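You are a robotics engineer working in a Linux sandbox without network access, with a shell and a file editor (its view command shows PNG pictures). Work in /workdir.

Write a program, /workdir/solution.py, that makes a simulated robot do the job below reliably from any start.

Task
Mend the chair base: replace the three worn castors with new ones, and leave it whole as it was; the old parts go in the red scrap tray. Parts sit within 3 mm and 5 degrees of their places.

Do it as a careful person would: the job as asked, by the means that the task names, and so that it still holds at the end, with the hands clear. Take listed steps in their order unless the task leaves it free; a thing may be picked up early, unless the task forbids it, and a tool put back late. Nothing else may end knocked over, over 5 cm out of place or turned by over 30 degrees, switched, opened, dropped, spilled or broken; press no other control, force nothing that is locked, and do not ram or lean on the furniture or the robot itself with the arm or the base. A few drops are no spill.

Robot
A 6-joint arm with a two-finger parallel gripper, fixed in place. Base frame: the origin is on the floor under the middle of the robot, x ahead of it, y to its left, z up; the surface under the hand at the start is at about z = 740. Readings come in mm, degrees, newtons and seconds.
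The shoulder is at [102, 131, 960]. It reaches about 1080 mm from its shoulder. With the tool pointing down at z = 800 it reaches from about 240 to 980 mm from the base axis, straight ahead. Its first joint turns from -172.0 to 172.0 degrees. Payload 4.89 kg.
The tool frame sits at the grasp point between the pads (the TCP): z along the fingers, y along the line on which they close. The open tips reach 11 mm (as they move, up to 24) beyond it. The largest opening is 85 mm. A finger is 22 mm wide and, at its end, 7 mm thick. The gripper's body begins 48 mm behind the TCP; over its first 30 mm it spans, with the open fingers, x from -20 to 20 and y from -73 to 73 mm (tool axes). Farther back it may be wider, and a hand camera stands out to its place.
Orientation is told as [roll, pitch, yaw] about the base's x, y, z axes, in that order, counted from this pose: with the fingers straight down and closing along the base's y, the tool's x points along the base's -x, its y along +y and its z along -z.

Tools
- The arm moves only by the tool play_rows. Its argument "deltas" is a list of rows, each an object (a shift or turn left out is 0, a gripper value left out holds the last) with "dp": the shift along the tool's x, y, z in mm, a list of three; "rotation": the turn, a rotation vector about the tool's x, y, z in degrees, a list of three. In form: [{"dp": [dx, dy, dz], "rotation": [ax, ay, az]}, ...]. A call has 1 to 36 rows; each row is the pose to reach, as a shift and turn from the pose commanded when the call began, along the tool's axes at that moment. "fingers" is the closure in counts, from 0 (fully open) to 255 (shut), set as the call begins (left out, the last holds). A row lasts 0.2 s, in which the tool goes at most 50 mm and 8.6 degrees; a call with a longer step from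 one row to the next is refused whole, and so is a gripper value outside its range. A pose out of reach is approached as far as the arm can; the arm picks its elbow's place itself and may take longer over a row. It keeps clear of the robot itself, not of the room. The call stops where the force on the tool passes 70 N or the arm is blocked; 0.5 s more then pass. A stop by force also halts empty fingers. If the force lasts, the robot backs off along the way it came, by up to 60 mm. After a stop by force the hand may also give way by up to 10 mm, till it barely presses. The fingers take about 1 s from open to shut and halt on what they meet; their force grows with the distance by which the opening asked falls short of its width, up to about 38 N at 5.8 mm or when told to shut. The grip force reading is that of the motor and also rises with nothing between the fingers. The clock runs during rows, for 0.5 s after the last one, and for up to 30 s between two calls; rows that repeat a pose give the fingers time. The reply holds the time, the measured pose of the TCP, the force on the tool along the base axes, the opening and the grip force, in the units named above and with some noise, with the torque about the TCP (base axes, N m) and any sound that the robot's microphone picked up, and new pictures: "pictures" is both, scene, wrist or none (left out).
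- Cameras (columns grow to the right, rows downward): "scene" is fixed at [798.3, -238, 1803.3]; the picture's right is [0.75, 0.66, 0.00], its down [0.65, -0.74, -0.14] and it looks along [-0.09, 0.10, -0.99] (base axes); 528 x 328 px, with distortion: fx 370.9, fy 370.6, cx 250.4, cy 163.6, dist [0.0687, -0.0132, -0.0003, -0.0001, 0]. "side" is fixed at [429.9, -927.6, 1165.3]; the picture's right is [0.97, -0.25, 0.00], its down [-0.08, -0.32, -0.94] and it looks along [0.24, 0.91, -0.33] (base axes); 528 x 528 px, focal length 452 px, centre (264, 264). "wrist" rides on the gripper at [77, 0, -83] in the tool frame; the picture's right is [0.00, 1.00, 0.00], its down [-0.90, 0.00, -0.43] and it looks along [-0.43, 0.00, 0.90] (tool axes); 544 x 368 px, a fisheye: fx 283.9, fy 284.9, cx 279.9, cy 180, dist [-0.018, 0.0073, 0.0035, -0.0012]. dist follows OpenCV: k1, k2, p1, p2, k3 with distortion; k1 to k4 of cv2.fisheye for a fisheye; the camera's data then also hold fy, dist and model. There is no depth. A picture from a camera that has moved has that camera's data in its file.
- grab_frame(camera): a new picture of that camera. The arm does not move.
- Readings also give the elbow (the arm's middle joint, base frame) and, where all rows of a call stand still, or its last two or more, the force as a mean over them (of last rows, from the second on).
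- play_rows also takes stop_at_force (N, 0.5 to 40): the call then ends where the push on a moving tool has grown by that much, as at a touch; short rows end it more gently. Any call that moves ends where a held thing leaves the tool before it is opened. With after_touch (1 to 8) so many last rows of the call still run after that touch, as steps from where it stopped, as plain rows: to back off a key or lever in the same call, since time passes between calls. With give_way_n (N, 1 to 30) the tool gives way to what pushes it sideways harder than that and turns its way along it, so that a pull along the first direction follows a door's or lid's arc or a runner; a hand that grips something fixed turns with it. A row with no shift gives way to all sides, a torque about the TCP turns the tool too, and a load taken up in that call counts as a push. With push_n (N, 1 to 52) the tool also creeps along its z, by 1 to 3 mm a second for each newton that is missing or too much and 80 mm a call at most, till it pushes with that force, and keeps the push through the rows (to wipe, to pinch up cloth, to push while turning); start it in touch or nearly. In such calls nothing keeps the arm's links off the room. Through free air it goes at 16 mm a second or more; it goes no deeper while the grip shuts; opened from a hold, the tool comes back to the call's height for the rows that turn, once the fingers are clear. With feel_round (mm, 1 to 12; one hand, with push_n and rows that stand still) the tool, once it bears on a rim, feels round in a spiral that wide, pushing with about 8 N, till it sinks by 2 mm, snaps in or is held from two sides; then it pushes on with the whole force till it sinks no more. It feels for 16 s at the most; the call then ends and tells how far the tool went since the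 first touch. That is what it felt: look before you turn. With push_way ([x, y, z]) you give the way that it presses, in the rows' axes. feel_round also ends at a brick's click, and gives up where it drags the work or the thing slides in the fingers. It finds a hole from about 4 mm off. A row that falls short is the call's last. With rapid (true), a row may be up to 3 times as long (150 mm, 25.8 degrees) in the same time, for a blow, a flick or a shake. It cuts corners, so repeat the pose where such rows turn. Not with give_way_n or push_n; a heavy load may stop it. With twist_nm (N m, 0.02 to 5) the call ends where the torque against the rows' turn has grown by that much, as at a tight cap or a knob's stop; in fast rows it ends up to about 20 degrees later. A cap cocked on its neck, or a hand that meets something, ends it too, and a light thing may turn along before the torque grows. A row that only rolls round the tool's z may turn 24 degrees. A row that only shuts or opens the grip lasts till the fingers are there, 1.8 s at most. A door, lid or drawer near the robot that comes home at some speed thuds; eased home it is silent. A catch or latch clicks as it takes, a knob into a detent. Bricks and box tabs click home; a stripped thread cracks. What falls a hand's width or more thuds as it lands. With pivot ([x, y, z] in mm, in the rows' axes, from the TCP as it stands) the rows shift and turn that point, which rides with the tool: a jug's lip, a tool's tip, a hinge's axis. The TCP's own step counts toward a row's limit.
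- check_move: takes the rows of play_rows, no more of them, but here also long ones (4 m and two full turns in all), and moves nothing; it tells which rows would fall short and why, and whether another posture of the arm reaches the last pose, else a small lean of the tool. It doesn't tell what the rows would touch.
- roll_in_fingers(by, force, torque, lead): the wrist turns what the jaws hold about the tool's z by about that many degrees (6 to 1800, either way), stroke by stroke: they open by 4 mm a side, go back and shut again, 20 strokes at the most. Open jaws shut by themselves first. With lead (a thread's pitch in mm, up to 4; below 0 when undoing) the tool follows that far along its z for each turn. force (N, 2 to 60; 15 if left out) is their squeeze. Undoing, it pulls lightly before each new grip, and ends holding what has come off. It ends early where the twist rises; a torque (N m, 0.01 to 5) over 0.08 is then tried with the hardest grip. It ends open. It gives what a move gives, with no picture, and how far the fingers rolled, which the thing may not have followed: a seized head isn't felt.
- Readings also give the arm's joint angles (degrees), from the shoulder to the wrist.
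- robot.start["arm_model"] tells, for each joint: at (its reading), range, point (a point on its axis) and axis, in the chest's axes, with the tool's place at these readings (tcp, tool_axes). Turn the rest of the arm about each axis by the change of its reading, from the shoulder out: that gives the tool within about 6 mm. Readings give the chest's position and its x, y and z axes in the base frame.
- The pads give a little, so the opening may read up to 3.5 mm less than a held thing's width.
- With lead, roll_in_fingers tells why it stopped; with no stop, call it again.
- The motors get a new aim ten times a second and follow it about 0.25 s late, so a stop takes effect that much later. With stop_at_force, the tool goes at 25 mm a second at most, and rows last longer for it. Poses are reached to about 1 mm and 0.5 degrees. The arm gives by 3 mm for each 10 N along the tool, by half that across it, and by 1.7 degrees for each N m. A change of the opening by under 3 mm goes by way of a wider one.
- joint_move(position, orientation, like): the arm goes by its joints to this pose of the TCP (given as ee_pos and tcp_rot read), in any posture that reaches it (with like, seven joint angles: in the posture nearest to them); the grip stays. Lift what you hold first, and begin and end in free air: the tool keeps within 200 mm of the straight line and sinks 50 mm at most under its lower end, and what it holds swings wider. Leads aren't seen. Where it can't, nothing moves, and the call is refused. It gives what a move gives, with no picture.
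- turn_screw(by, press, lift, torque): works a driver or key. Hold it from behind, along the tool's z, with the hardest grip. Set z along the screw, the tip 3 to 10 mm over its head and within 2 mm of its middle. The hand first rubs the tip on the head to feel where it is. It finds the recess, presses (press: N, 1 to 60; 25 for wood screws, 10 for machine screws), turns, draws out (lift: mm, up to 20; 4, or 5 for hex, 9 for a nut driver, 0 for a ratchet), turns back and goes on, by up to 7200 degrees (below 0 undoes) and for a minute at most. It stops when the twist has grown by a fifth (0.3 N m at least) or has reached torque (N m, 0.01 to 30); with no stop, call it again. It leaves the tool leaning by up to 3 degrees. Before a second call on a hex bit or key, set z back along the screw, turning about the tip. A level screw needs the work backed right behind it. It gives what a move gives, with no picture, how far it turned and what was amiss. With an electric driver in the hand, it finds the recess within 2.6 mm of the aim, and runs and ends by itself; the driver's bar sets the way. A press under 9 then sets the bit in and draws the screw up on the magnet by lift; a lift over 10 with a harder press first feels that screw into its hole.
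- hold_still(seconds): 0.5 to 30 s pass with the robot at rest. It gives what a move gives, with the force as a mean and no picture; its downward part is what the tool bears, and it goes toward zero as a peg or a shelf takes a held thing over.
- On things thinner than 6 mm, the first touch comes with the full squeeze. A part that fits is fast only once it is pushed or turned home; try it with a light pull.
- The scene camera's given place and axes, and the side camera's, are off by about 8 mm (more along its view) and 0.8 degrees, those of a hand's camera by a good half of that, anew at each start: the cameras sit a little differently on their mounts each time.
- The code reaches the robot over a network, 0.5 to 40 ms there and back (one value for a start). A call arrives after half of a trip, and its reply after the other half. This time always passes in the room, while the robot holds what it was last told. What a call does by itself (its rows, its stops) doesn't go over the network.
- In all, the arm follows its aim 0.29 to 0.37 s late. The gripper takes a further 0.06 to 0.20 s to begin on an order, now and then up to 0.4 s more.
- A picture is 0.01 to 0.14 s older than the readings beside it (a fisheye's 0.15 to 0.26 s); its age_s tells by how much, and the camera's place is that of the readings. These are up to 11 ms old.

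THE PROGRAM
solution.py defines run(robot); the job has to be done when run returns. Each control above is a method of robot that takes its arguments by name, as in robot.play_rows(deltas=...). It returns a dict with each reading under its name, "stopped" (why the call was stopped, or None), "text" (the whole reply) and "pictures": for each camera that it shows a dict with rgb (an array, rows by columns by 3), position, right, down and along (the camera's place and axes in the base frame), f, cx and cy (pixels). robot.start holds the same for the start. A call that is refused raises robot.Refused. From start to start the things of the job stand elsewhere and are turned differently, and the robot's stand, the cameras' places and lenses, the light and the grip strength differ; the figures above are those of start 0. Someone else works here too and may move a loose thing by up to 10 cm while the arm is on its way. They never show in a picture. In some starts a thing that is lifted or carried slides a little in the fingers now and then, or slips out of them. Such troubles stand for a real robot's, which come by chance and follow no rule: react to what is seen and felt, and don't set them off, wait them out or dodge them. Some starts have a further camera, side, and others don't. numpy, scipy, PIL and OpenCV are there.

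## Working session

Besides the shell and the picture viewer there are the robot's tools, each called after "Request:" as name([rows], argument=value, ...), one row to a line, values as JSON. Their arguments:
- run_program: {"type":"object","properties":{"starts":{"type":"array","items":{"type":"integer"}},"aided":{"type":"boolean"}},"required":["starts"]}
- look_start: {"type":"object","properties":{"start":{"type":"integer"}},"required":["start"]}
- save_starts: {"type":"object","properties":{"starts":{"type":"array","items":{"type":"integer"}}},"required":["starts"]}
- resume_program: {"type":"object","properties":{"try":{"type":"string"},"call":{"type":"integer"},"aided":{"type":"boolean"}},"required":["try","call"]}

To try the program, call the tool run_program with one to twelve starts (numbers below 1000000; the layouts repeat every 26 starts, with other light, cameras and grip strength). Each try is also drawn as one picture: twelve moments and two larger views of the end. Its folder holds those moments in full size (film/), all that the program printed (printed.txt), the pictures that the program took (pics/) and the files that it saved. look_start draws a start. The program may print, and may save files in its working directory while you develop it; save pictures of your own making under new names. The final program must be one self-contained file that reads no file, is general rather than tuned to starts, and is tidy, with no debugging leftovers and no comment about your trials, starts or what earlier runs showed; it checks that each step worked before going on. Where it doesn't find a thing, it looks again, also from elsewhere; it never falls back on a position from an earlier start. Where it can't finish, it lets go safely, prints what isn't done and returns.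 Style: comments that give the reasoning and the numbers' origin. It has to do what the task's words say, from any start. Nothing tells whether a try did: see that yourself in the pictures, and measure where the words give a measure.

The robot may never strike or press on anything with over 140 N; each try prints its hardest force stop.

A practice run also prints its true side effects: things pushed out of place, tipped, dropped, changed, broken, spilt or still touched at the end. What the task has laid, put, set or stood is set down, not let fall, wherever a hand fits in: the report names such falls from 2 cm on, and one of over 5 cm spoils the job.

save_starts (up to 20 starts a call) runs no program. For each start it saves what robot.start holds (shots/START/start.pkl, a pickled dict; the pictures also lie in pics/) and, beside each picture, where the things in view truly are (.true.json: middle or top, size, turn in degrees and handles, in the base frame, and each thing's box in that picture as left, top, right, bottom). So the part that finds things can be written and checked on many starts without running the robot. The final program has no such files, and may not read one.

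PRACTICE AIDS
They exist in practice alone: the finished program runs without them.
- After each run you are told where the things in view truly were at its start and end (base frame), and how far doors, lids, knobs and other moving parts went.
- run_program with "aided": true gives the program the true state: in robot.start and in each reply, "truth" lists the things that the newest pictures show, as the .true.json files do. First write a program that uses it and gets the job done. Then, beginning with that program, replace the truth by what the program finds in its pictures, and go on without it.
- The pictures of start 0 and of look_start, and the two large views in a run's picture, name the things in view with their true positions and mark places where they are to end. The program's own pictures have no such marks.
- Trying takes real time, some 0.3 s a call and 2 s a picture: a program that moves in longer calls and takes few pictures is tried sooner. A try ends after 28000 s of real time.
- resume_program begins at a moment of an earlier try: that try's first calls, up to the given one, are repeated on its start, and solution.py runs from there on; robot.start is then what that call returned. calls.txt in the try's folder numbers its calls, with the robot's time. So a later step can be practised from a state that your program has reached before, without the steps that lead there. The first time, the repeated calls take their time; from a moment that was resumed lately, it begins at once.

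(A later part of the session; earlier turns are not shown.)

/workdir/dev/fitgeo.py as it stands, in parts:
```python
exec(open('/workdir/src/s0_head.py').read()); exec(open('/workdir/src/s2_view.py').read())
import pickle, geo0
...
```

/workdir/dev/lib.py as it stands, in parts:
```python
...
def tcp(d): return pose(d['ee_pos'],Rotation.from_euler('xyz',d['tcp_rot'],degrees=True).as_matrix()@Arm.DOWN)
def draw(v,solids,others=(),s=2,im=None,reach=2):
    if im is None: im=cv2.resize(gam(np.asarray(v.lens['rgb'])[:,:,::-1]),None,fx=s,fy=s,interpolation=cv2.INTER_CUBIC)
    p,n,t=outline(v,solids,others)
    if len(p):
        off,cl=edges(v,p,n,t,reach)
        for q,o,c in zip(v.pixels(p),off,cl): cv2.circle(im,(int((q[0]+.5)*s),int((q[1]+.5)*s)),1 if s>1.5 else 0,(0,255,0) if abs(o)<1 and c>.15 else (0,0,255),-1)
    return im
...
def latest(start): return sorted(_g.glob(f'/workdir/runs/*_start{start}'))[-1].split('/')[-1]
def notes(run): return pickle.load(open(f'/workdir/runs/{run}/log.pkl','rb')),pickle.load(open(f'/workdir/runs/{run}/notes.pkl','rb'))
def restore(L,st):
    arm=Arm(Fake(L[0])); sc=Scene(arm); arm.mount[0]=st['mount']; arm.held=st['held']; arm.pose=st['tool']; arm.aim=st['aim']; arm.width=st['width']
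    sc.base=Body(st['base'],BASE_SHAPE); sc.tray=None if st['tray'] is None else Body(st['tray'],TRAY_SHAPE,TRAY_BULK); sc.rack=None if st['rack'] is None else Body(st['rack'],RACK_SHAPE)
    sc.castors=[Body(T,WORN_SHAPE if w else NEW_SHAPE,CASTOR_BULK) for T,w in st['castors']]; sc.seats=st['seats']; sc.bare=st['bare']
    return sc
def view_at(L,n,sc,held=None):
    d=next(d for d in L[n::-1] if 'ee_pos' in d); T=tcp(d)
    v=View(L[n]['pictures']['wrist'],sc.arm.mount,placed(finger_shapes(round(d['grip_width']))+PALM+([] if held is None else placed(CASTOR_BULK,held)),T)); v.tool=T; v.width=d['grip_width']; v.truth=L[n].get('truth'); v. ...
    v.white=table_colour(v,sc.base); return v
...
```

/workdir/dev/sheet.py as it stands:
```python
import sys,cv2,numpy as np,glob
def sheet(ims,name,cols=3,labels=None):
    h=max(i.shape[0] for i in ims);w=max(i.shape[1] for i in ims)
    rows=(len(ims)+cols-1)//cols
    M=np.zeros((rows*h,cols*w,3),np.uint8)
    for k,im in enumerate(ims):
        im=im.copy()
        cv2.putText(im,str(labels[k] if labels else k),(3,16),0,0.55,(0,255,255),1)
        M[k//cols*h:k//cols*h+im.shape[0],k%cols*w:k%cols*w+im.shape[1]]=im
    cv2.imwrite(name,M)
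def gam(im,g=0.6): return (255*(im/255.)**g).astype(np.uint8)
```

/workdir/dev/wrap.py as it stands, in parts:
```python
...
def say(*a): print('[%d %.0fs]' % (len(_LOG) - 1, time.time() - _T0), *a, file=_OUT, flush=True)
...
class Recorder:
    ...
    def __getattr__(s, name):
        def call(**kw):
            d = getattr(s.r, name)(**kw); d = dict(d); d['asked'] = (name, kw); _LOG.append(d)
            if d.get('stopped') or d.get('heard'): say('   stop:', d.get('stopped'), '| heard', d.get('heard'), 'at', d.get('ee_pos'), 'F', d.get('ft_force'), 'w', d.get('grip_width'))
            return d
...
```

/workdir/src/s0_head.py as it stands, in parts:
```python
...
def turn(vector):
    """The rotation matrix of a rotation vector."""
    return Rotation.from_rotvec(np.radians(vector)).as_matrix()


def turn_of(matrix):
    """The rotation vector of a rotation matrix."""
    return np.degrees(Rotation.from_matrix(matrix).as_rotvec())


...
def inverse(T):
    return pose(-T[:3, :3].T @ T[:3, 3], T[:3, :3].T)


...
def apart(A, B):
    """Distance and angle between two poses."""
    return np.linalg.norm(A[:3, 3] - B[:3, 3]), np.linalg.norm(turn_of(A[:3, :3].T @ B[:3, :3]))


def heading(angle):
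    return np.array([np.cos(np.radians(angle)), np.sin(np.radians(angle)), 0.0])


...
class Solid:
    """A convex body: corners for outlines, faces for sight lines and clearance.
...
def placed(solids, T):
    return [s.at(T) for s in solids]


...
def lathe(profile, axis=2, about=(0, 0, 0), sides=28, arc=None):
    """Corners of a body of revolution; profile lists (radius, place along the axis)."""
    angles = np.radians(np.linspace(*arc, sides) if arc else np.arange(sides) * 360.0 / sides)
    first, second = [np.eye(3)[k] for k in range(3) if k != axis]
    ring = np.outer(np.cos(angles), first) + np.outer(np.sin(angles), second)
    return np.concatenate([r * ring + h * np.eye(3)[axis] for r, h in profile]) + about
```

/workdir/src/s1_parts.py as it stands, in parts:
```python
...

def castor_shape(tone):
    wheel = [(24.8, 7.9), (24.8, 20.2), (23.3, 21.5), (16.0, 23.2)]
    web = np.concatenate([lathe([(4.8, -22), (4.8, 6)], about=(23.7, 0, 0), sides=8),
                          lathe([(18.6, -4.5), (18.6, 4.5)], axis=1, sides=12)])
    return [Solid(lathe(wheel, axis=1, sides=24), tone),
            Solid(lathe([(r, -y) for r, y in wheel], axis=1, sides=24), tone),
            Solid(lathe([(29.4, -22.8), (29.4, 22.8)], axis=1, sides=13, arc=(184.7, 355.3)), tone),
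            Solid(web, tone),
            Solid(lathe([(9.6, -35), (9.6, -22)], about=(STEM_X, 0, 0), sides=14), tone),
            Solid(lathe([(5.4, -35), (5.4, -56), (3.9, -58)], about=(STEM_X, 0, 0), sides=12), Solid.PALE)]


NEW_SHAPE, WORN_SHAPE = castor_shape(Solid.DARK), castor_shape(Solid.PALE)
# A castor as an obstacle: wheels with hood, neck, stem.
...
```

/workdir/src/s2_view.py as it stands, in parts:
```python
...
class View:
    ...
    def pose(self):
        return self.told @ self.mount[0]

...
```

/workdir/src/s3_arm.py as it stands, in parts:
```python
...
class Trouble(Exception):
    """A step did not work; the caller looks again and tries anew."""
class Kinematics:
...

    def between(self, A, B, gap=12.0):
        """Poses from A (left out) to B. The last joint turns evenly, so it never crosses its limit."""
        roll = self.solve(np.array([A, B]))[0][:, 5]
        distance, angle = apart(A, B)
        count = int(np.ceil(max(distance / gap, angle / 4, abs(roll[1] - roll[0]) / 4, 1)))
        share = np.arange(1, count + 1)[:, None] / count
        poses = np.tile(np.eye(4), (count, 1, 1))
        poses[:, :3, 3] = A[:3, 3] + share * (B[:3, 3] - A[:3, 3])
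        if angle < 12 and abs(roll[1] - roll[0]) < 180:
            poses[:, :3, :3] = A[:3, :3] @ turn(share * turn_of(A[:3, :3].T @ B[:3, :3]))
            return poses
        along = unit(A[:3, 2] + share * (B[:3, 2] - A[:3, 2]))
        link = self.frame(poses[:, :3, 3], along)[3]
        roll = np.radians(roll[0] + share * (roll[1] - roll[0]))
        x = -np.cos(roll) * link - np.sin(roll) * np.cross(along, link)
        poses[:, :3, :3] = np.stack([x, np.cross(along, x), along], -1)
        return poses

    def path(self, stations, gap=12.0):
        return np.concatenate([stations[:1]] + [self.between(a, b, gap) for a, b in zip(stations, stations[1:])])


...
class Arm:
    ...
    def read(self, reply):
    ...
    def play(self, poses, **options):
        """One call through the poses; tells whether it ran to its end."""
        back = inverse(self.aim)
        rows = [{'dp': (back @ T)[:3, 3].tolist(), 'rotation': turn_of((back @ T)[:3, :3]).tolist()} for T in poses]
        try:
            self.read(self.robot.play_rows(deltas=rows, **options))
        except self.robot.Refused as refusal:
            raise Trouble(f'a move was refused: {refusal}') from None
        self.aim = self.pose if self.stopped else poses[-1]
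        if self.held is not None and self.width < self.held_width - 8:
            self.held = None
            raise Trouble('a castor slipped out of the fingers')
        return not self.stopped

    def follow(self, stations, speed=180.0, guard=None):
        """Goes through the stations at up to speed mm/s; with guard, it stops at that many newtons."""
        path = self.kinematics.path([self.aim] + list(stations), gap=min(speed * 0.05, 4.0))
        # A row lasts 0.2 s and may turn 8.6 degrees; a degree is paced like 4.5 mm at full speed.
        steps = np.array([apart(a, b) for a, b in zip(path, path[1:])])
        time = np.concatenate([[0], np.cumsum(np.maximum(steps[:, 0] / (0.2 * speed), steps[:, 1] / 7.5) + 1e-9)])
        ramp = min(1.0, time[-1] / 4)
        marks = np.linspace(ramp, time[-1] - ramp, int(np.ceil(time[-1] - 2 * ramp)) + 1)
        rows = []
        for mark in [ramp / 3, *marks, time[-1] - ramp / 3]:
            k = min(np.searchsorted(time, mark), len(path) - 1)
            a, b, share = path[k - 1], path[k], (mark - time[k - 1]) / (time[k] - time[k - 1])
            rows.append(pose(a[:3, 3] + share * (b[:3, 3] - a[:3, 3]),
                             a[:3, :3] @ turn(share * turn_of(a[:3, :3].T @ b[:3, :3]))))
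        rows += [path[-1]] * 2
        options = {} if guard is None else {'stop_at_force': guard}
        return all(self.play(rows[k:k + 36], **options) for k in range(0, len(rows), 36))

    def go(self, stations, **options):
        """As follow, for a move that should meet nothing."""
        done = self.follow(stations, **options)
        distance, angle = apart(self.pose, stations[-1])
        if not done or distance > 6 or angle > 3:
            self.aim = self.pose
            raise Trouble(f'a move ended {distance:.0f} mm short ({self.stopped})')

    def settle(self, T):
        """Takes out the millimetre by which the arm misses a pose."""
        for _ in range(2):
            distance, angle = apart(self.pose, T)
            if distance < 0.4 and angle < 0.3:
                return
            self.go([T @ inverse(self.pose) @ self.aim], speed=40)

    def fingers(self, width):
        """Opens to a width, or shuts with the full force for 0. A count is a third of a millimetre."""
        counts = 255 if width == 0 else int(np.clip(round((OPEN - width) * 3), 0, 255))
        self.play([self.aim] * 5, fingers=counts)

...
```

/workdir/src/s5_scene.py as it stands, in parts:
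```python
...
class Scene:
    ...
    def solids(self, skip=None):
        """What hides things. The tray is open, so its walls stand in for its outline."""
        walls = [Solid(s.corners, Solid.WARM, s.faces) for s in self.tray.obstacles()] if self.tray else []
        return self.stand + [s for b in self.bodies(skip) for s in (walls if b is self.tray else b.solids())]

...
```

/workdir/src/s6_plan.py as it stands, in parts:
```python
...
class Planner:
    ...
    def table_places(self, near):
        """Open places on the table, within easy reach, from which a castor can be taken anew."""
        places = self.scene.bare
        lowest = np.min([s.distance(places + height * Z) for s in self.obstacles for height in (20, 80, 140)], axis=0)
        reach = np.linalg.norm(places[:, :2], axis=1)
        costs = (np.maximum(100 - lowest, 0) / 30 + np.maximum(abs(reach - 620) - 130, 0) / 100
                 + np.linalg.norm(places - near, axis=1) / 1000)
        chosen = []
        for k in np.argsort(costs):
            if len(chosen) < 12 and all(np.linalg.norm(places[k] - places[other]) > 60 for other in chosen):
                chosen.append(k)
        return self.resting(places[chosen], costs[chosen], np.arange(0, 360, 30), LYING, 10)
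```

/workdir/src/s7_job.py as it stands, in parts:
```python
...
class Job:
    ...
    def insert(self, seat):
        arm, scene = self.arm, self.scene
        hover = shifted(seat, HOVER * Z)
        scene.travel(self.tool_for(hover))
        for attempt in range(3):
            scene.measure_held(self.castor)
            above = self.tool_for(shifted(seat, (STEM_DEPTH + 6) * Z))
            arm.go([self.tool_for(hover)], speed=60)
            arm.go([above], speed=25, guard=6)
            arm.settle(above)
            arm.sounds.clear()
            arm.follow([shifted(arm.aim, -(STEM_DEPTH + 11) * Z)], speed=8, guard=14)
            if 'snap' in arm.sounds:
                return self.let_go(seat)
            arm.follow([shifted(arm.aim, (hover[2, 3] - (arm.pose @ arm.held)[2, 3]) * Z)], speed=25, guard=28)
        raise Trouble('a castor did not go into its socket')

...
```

```bash
cd /workdir/dev && python - <<'E'
from lib import *
L,N=notes(latest(0))
for n in range(152,157):
    d=L[n]; print(n,d['asked'][0],len(d['asked'][1].get('deltas',[])),d.get('t'),d.get('ee_pos'),d.get('tcp_rot'),d.get('ft_force'),d.get('joint angles'),d.get('grip_width'))
print(L[156]['text'])
st=N[-1]; sc=restore(L,st); print(st['args'][0]@inverse(st['held']))
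ims=[]
for st in N:
    if st['name']=='measure_held':
        sc=restore(L,st); v=view_at(L,st['call']+1,sc)
        shape=WORN_SHAPE if st['call']<80 else NEW_SHAPE
        ims.append(draw(v,placed(shape,st['tool']@st['held']),sc.solids(),s=2)[200:,280:840])
sheet(ims,'a.png',3)
E
```

```text
152 play_rows 6 399.6 [920.4, -93.0, 785.3] [13.2, 15.3, -96.8] [-0.7, 0.1, 0.0] [-20.0, 57.8, 0.0, 61.4, 129.1, 72.4, 80.1] 74.6
153 play_rows 5 401.9 [920.4, -93.0, 785.5] [13.2, 15.4, -96.8] [0.2, 0.4, 0.6] [-20.0, 57.8, 0.0, 61.3, 128.9, 72.3, 80.1] 54.1
154 play_rows 14 405.4 [920.1, -93.8, 835.7] [13.1, 15.4, -96.8] [1.2, -0.2, -0.9] [-20.1, 54.3, 0.0, 60.1, 124.2, 72.3, 80.1] 54.1
155 play_rows 7 407.5 [919.4, -94.5, 851.8] [13.2, 15.4, -96.8] [0.5, 0.0, -0.3] [-20.2, 53.3, 0.0, 59.6, 122.7, 72.3, 80.0] 54.1
156 play_rows 33 414.8 [621.5, 297.9, 843.0] [13.2, 14.0, 93.5] [0.0, -0.8, -0.9] [19.4, 38.0, 0.0, 81.8, 103.0, 99.4, -71.1] 54.1
t: 414.8
ee_pos: [621.5, 297.9, 843.0]
tcp_rot: [13.2, 14.0, 93.5]
ft_force: [0.0, -0.8, -0.9]
wrist_torque: [-0.02, -0.01, 0.0]
grip_width: 54.1
grasp_force: 37.4
joint angles: [19.4, 38.0, 0.0, 81.8, 103.0, 99.4, -71.1]
elbow: [304.8, 92.4, 1294.5]
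joints allow a turn about the tool's z of: [240.0, -100.0]
chest position: [0.1, 0.1, 959.9]
chest axes: [[1.0, 0.0, 0.0], [0.0, 1.0, 0.0], [0.0, 0.0, 1.0]]
[[  0.06  -0.98  -0.21 621.91]
 [ -0.96  -0.    -0.26 295.88]
 [  0.26   0.22  -0.94 784.7 ]
 [  0.     0.     0.     1.  ]]
```

View /workdir/dev/a.png

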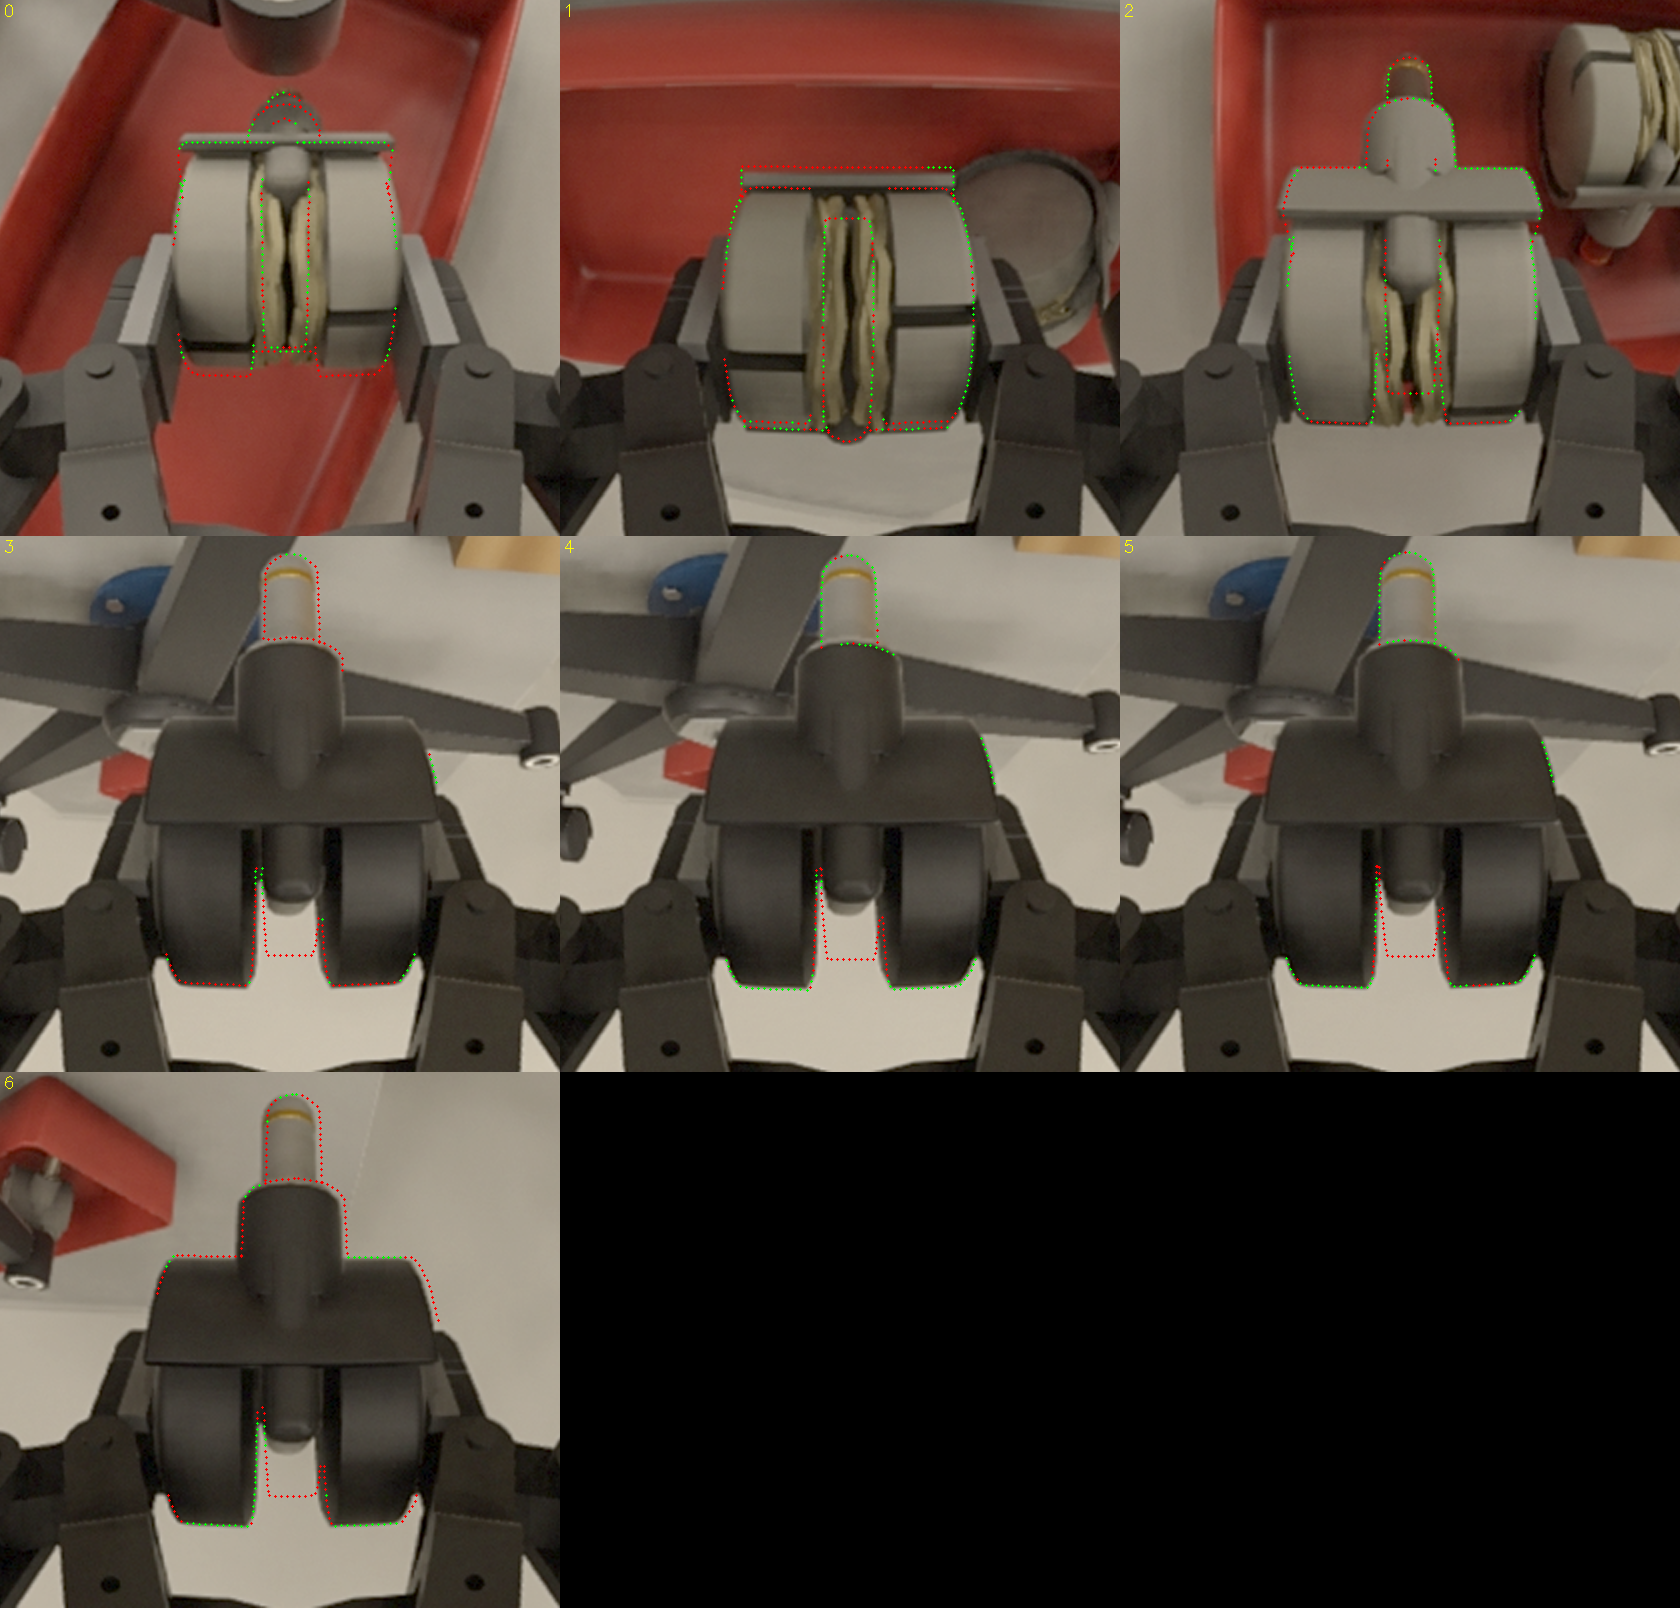

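```bash
cd /workdir/dev && python - <<'E'
from lib import *
L,N=notes(latest(0))
A=tcp(L[0])
for n,d in enumerate(L[1:],1):
    if d['asked'][0]!='play_rows': continue
    rows=[A@pose(r['dp'],turn(r['rotation'])) for r in d['asked'][1]['deltas']]
    P=tcp(d)
    if d['stopped']:
        k=int(d['stopped'].split('row ')[1].split(':')[0]); a=([A]+rows)[k-1]; b=rows[k-1]
        u=b[:3,3]-a[:3,3]; s=(P[:3,3]-a[:3,3])@u/max(u@u,1e-9); A=pose(a[:3,3]+s*u,b[:3,:3]); tag='STOP s=%.2f len %.1f'%(s,np.linalg.norm(u))
    else: A=rows[-1]; tag=''
    if n%4==0 or tag or n>150: print(n,len(rows),P[:3,3]-A[:3,3],turn_of(P[:3,:3]@A[:3,:3].T),d['ft_force'],tag)
E
```

```text
4 36 [-0.28  0.16  0.04] [ 0.2   0.1  -0.09] [0.4, -0.5, 1.0] 
8 15 [-0.33  0.58  0.8 ] [ 0.02 -0.2   0.1 ] [-0.3, 0.1, 0.7] 
12 12 [ 0.18 -0.47  0.44] [ 0.    0.18 -0.01] [-0.2, 1.1, -0.3] 
16 13 [0.11 0.54 0.3 ] [-0.07 -0.12 -0.12] [0.9, -0.9, -0.1] 
20 12 [0.7  0.83 0.61] [-0.04 -0.11 -0.23] [0.3, 0.2, -0.3] 
24 17 [0.04 0.31 0.2 ] [-0.12  0.15 -0.21] [-0.3, -0.2, -0.2] 
28 11 [-0.19  1.25 -0.08] [-0.06  0.08 -0.05] [0.2, 0.8, -1.2] 
32 5 [-0.05  0.4   0.05] [-0.13  0.01 -0.11] [-0.3, -0.4, 0.4] 
36 6 [-0.14  0.34  0.62] [ 0.2   0.1  -0.15] [-0.3, -0.6, 0.3] 
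44 6 [ 0.11 -0.04  0.64] [-0.04 -0.03 -0.01] [0.0, -0.8, -0.3] 
46 13 [ 0.07  0.22 -0.02] [-0.11  0.03 -0.01] [0.6, -0.6, 0.9] STOP s=-1.84 len 1.6
48 9 [-0.34  0.59 -0.2 ] [-0.11  0.03 -0.01] [-0.2, 0.4, 1.0] 
52 6 [-0.74  0.37 -0.2 ] [0.29 0.03 0.04] [-0.5, -0.9, -0.1] 
56 33 [-0.5   0.51 -0.8 ] [-0.1  -0.2  -0.01] [0.3, -0.2, -0.9] 
63 12 [0.02 0.01 0.  ] [-0.13  0.08 -0.  ] [0.1, -0.1, 0.6] STOP s=-1.65 len 1.5
64 5 [0.02 0.01 0.  ] [-0.13  0.08 -0.  ] [0.8, 0.1, 1.2] 
68 16 [-0.    0.68  0.39] [-0.13 -0.02  0.08] [-0.8, -0.1, -0.1] 
72 13 [-0.53  0.95  0.04] [ 0.07 -0.3   0.1 ] [0.0, 0.4, -0.5] 
79 12 [0.12 0.2  0.  ] [ 0.17  0.11 -0.27] [0.4, 0.4, -0.4] STOP s=-1.98 len 1.5
80 5 [0.12 0.2  0.  ] [ 0.17  0.11 -0.27] [0.4, 0.3, 0.2] 
84 13 [-0.73  0.54 -0.57] [ 0.04 -0.12 -0.14] [0.0, 0.2, 0.0] 
88 6 [-0.63  0.6  -0.11] [-0.03 -0.02 -0.16] [-0.1, 0.2, -0.1] 
92 6 [-0.72  0.96  0.12] [ 0.15 -0.16 -0.13] [0.3, 0.3, -0.3] 
96 3 [-0.89  0.13 -0.2 ] [-0.18  0.04 -0.04] [-1.1, -0.4, -0.9] 
100 6 [-0.23  0.27 -0.22] [-0.36  0.05  0.15] [0.1, -0.9, -1.1] 
102 24 [-0.49  0.79 -0.  ] [ 0.07  0.01 -0.14] [0.7, 0.4, 0.2] STOP s=-4.77 len 1.5
108 6 [-0.09  1.36 -0.43] [-0.22 -0.03 -0.16] [-0.1, 0.3, -0.9] 
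109 24 [-0.3   1.06 -0.  ] [-0.22 -0.03 -0.16] [-0.5, 0.0, 1.3] STOP s=-4.39 len 1.5
112 6 [-0.22  0.24 -0.46] [-0.15  0.14  0.03] [-0.3, -1.0, -0.9] 
116 24 [-0.02 -0.99 -0.  ] [-0.81 -0.02 -0.07] [0.2, -2.3, 0.9] STOP s=-3.48 len 1.1
120 8 [ 0.78  0.45 -0.16] [0.13 0.02 0.11] [0.4, -0.1, -0.5] 
124 5 [-0.62  0.98  0.77] [-0.2  -0.13  0.09] [0.1, 0.3, -0.9] 
128 16 [ 0.36  0.26 -0.32] [0.   0.03 0.03] [-0.2, -0.1, 0.3] 
132 14 [0.07 0.48 0.62] [-0.05 -0.08  0.08] [-0.2, 0.4, -0.6] 
136 8 [0.37 0.92 0.64] [0.04 0.12 0.15] [-0.3, -0.5, -0.8] 
140 5 [ 0.65 -1.11  4.89] [-0.57 -0.1  -0.19] [-0.2, -0.6, 0.3] 
148 18 [-0.76 -0.31 -0.26] [ 0.08 -0.27 -0.02] [0.4, 0.3, -0.2] 
151 6 [ 0.07  0.96 -0.13] [-0.15  0.01 -0.13] [-0.2, 0.8, 0.6] 
152 6 [ 0.42  0.27 -0.2 ] [-0.1  -0.27  0.14] [-0.7, 0.1, 0.0] 
153 5 [ 0.42  0.27 -0.  ] [-0.   -0.29  0.14] [0.2, 0.4, 0.6] 
154 14 [0.1  0.18 0.2 ] [ 0.01 -0.19  0.17] [1.2, -0.2, -0.9] 
155 7 [-0.6  -0.3   0.31] [-0.   -0.29  0.14] [0.5, 0.0, -0.3] 
156 33 [ 0.26  0.52 -0.1 ] [ 0.    0.22 -0.23] [0.0, -0.8, -0.9] 
```

```bash
cd /workdir && python - <<'E'
p='src/s1_parts.py'; s=open(p).read()
s=s.replace("def castor_shape(tone):","def castor_shape(tone, hub):")
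s=s.replace("lathe([(18.6, -4.5), (18.6, 4.5)], axis=1, sides=12)])","lathe([(hub, -4.5), (hub, 4.5)], axis=1, sides=12)])")
s=s.replace("NEW_SHAPE, WORN_SHAPE = castor_shape(Solid.DARK), castor_shape(Solid.PALE)","# A worn castor is grey, and tangled thread fills the gap between its wheels.\nNEW_SHAPE, WORN_SHAPE = castor_shape(Solid.DARK, 5), castor_shape(Solid.PALE, 23)")
open(p,'w').write(s)

p='src/s3_arm.py'; s=open(p).read()
s=s.replace("""        self.aim = self.pose if self.stopped else poses[-1]
""","""        self.aim = self.stopped_on([self.aim] + list(poses)) if self.stopped else poses[-1]
""")
s=s.replace('''    def follow(self, stations''','''    def stopped_on(self, poses):
        """A stop leaves the commanded pose on the rows' line, as far along as the tool got."""
        here = self.pose[:3, 3]
        places = np.array([T[:3, 3] for T in poses])
        steps = np.diff(places, axis=0)
        shares = np.clip(((here - places[:-1]) * steps).sum(1) / ((steps ** 2).sum(1) + 1e-9), 0, 1)
        line = [between(a, b, share) for a, b, share in zip(poses, poses[1:], shares)]
        return min(line, key=lambda T: np.dot(apart(T, self.pose), (1, 0.5)))

    def follow(self, stations''')
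s=s.replace('''            a, b, share = path[k - 1], path[k], (mark - time[k - 1]) / (time[k] - time[k - 1])
            rows.append(pose(a[:3, 3] + share * (b[:3, 3] - a[:3, 3]),
                             a[:3, :3] @ turn(share * turn_of(a[:3, :3].T @ b[:3, :3]))))
''','''            rows.append(between(path[k - 1], path[k], (mark - time[k - 1]) / (time[k] - time[k - 1])))
''')
a=s.index("    def go(self"); b=s.index("    def settle")
s=s[:a]+'''    def go(self, stations, **options):
        """As follow, for a move that should meet nothing."""
        if not self.follow(stations, **options):
            raise Trouble(f'a move was cut short: {self.stopped}')
        distance, angle = apart(self.pose, self.aim)
        if distance > 2.5 or angle > 1:
            # The arm misses by 1 mm and 0.5 degrees at most, so track of the commanded pose was lost.
            self.aim = self.pose if angle > 0.6 else pose(self.pose[:3, 3], self.aim[:3, :3])
            if distance > 15 or not self.follow(stations[-1:], speed=25, guard=10):
                raise Trouble(f'a move ended {distance:.0f} mm short')

'''+s[b:]
s=s.replace('''    def fingers(self, width):''','''    def feel_in(self, newtons):
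        """Presses straight down and feels round, 5 mm wide, for a hole to sink into."""
        self.play([self.aim] * 5, push_n=newtons, feel_round=5, push_way=(-self.aim[2, :3]).tolist())
        # The commanded pose crept along, and lies beyond the tool by the arm's give of 0.25 mm a newton.
        self.aim = pose(self.pose[:3, 3] - 0.25 * self.force, self.aim[:3, :3])

    def fingers(self, width):''')
s=s.replace("def between(self, A, B, gap=12.0):","def leg(self, A, B, gap=12.0):").replace("self.between(a, b, gap)","self.leg(a, b, gap)")
open(p,'w').write(s)

p='src/s0_head.py'; s=open(p).read()
s=s.replace('''def heading(angle):''','''def between(A, B, share):
    return pose(A[:3, 3] + share * (B[:3, 3] - A[:3, 3]), A[:3, :3] @ turn(share * turn_of(A[:3, :3].T @ B[:3, :3])))


def heading(angle):''')
open(p,'w').write(s)

p='src/s6_plan.py'; s=open(p).read()
s=s.replace("np.maximum(100 - lowest, 0) / 30","np.maximum(95 - lowest, 0) / 30").replace("np.linalg.norm(places - near, axis=1) / 1000","np.linalg.norm(places - near, axis=1) / 600")
open(p,'w').write(s)

p='src/s7_job.py'; s=open(p).read()
s=s.replace('''            if 'snap' in arm.sounds:
''','''            if 'snap' not in arm.sounds:
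                arm.feel_in(12)
            if 'snap' in arm.sounds:
''')
open(p,'w').write(s)
p='dev/wrap.py'; s=open(p).read()
s=s.replace("if d.get('stopped') or d.get('heard'): say('   stop:', d.get('stopped'),","if 'feel_round' in kw: say('   FEEL', [l for l in d['text'].splitlines() if not l.startswith(('t:','ee_','tcp','joint','elbow','chest','grip','grasp','wrist','ft_'))])\n            if d.get('stopped') or d.get('heard'): say('   stop:', 'guard' if 'as much as was asked' in str(d.get('stopped')) else d.get('stopped'),")
open(p,'w').write(s)
E
dev/build.sh dev/wrap.py
```

```text
(no output)
```

Request:
run_program(starts=[1,2,3,4], aided=true)

```text
start 1: the program ran to its end; ended at 592 s after 240 calls; force stops 0; side effects: none; picture: runs/012_start1/film.png
truly, at the start (base frame, mm): castor middle [437.0, -301.0, 762.0], turned 153.0 degrees; castor middle [387.0, -567.0, 763.0], turned -136.0 degrees; castor middle [749.0, -308.0, 862.0], turned -90.0 degrees; castor middle [749.0, -26.0, 862.0], turned -90.0 degrees; castor middle [600.0, -290.0, 778.0], turned 106.0 degrees; worn castor middle [315.0, -167.0, 862.0], turned -90.0 degrees; worn castor middle [481.0, -395.0, 862.0], turned -90.0 degrees; worn castor middle [481.0, 61.0, 862.0], turned -90.0 degrees; scrap tray top [589.0, 106.0, 744.0], turned 166.0 degrees; castor rack middle [322.0, -385.0, 754.0], turned -1.0 degrees
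truly, at the end (base frame, mm): castor middle [480.0, 61.0, 862.0], turned -89.0 degrees; castor middle [387.0, -567.0, 763.0], turned -136.0 degrees; castor middle [749.0, -308.0, 862.0], turned -90.0 degrees; castor middle [749.0, -26.0, 862.0], turned -90.0 degrees; castor middle [481.0, -395.0, 862.0], turned -91.0 degrees; worn castor middle [520.0, 117.0, 766.0], turned -59.0 degrees; worn castor middle [663.0, 91.0, 766.0], turned -104.0 degrees; worn castor middle [589.0, 100.0, 766.0], turned 76.0 degrees; castor rack middle [322.0, -385.0, 754.0], turned -1.0 degrees
a castor slipped out of the fingers

start 2: the program ran to its end; ended at 262 s after 102 calls; force stops 0; side effects: worn castor is still touched; picture: runs/012_start2/film.png
truly, at the start (base frame, mm): castor middle [653.0, -332.0, 762.0], turned 58.0 degrees; castor middle [764.0, -450.0, 762.0], turned -43.0 degrees; castor middle [949.0, -358.0, 862.0], turned -90.0 degrees; castor middle [949.0, -76.0, 862.0], turned -90.0 degrees; castor middle [752.0, -522.0, 778.0], turned 3.0 degrees; worn castor middle [515.0, -217.0, 862.0], turned -90.0 degrees; worn castor middle [681.0, -445.0, 862.0], turned -90.0 degrees; worn castor middle [681.0, 11.0, 862.0], turned -90.0 degrees; scrap tray top [639.0, 83.0, 744.0], turned 63.0 degrees
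truly, at the end (base frame, mm): castor middle [653.0, -332.0, 762.0], turned 58.0 degrees; castor middle [764.0, -450.0, 762.0], turned -43.0 degrees; castor middle [949.0, -358.0, 862.0], turned -90.0 degrees; castor middle [949.0, -76.0, 862.0], turned -90.0 degrees; castor middle [752.0, -522.0, 778.0], turned 3.0 degrees; worn castor middle [515.0, -217.0, 862.0], turned -90.0 degrees; worn castor middle [681.0, -445.0, 862.0], turned -90.0 degrees; worn castor middle [594.0, 3.0, 804.0], turned -50.0 degrees; scrap tray top [639.0, 83.0, 744.0], turned 63.0 degrees; red scrap tray middle [639.0, 83.0, 765.0], turned 63.0 degrees
something is in the way of setting a castor down

start 3: the program ran to its end; ended at 460 s after 187 calls; force stops 0; side effects: none; picture: runs/012_start3/film.png
truly, at the start (base frame, mm): castor middle [420.0, -198.0, 762.0], turned -143.0 degrees; castor middle [664.0, -456.0, 762.0], turned -180.0 degrees; castor middle [849.0, -258.0, 862.0], turned -90.0 degrees; castor middle [849.0, 24.0, 862.0], turned -90.0 degrees; castor middle [696.0, -265.0, 764.0], turned 37.0 degrees; worn castor middle [415.0, -117.0, 862.0], turned -90.0 degrees; worn castor middle [581.0, -345.0, 862.0], turned -90.0 degrees; worn castor middle [581.0, 111.0, 862.0], turned -90.0 degrees; scrap tray top [602.0, 168.0, 744.0], turned 132.0 degrees; castor rack middle [451.0, -357.0, 754.0], turned 1.0 degrees
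truly, at the end (base frame, mm): castor middle [581.0, 111.0, 862.0], turned -90.0 degrees; castor middle [581.0, -345.0, 862.0], turned -90.0 degrees; castor middle [849.0, -258.0, 862.0], turned -90.0 degrees; castor middle [849.0, 24.0, 862.0], turned -90.0 degrees; castor middle [415.0, -117.0, 862.0], turned -90.0 degrees; worn castor middle [640.0, 110.0, 766.0], turned 177.0 degrees; worn castor middle [547.0, 222.0, 766.0], turned 42.0 degrees; worn castor middle [605.0, 170.0, 766.0], turned -138.0 degrees; scrap tray top [602.0, 168.0, 744.0], turned 132.0 degrees; castor rack middle [451.0, -357.0, 754.0], turned 1.0 degrees; red scrap tray middle [602.0, 168.0, 765.0], turned 132.0 degrees

start 4: the program ran to its end; ended at 389 s after 146 calls; force stops 0; side effects: castor is still touched; picture: runs/012_start4/film.png
truly, at the start (base frame, mm): castor middle [644.0, -465.0, 762.0], turned -30.0 degrees; castor middle [545.0, -353.0, 762.0], turned 10.0 degrees; castor middle [849.0, -358.0, 862.0], turned -90.0 degrees; castor middle [849.0, -76.0, 862.0], turned -90.0 degrees; castor middle [563.0, -557.0, 762.0], turned -15.0 degrees; worn castor middle [415.0, -217.0, 862.0], turned -90.0 degrees; worn castor middle [581.0, -445.0, 862.0], turned -90.0 degrees; worn castor middle [581.0, 11.0, 862.0], turned -90.0 degrees; scrap tray top [610.0, 102.0, 744.0], turned 172.0 degrees; red scrap tray middle [610.0, 102.0, 765.0], turned 172.0 degrees
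truly, at the end (base frame, mm): castor middle [644.0, -463.0, 811.0], turned -29.0 degrees; castor middle [415.0, -217.0, 862.0], turned -90.0 degrees; castor middle [849.0, -358.0, 862.0], turned -90.0 degrees; castor middle [849.0, -76.0, 862.0], turned -90.0 degrees; castor middle [581.0, -445.0, 862.0], turned -90.0 degrees; worn castor middle [687.0, 87.0, 766.0], turned 81.0 degrees; worn castor middle [535.0, 106.0, 766.0], turned 82.0 degrees; worn castor middle [612.0, 106.0, 766.0], turned -98.0 degrees; scrap tray top [610.0, 102.0, 744.0], turned 172.0 degrees; castor rack middle [448.0, -460.0, 754.0], turned 0.0 degrees
there is no free way
```

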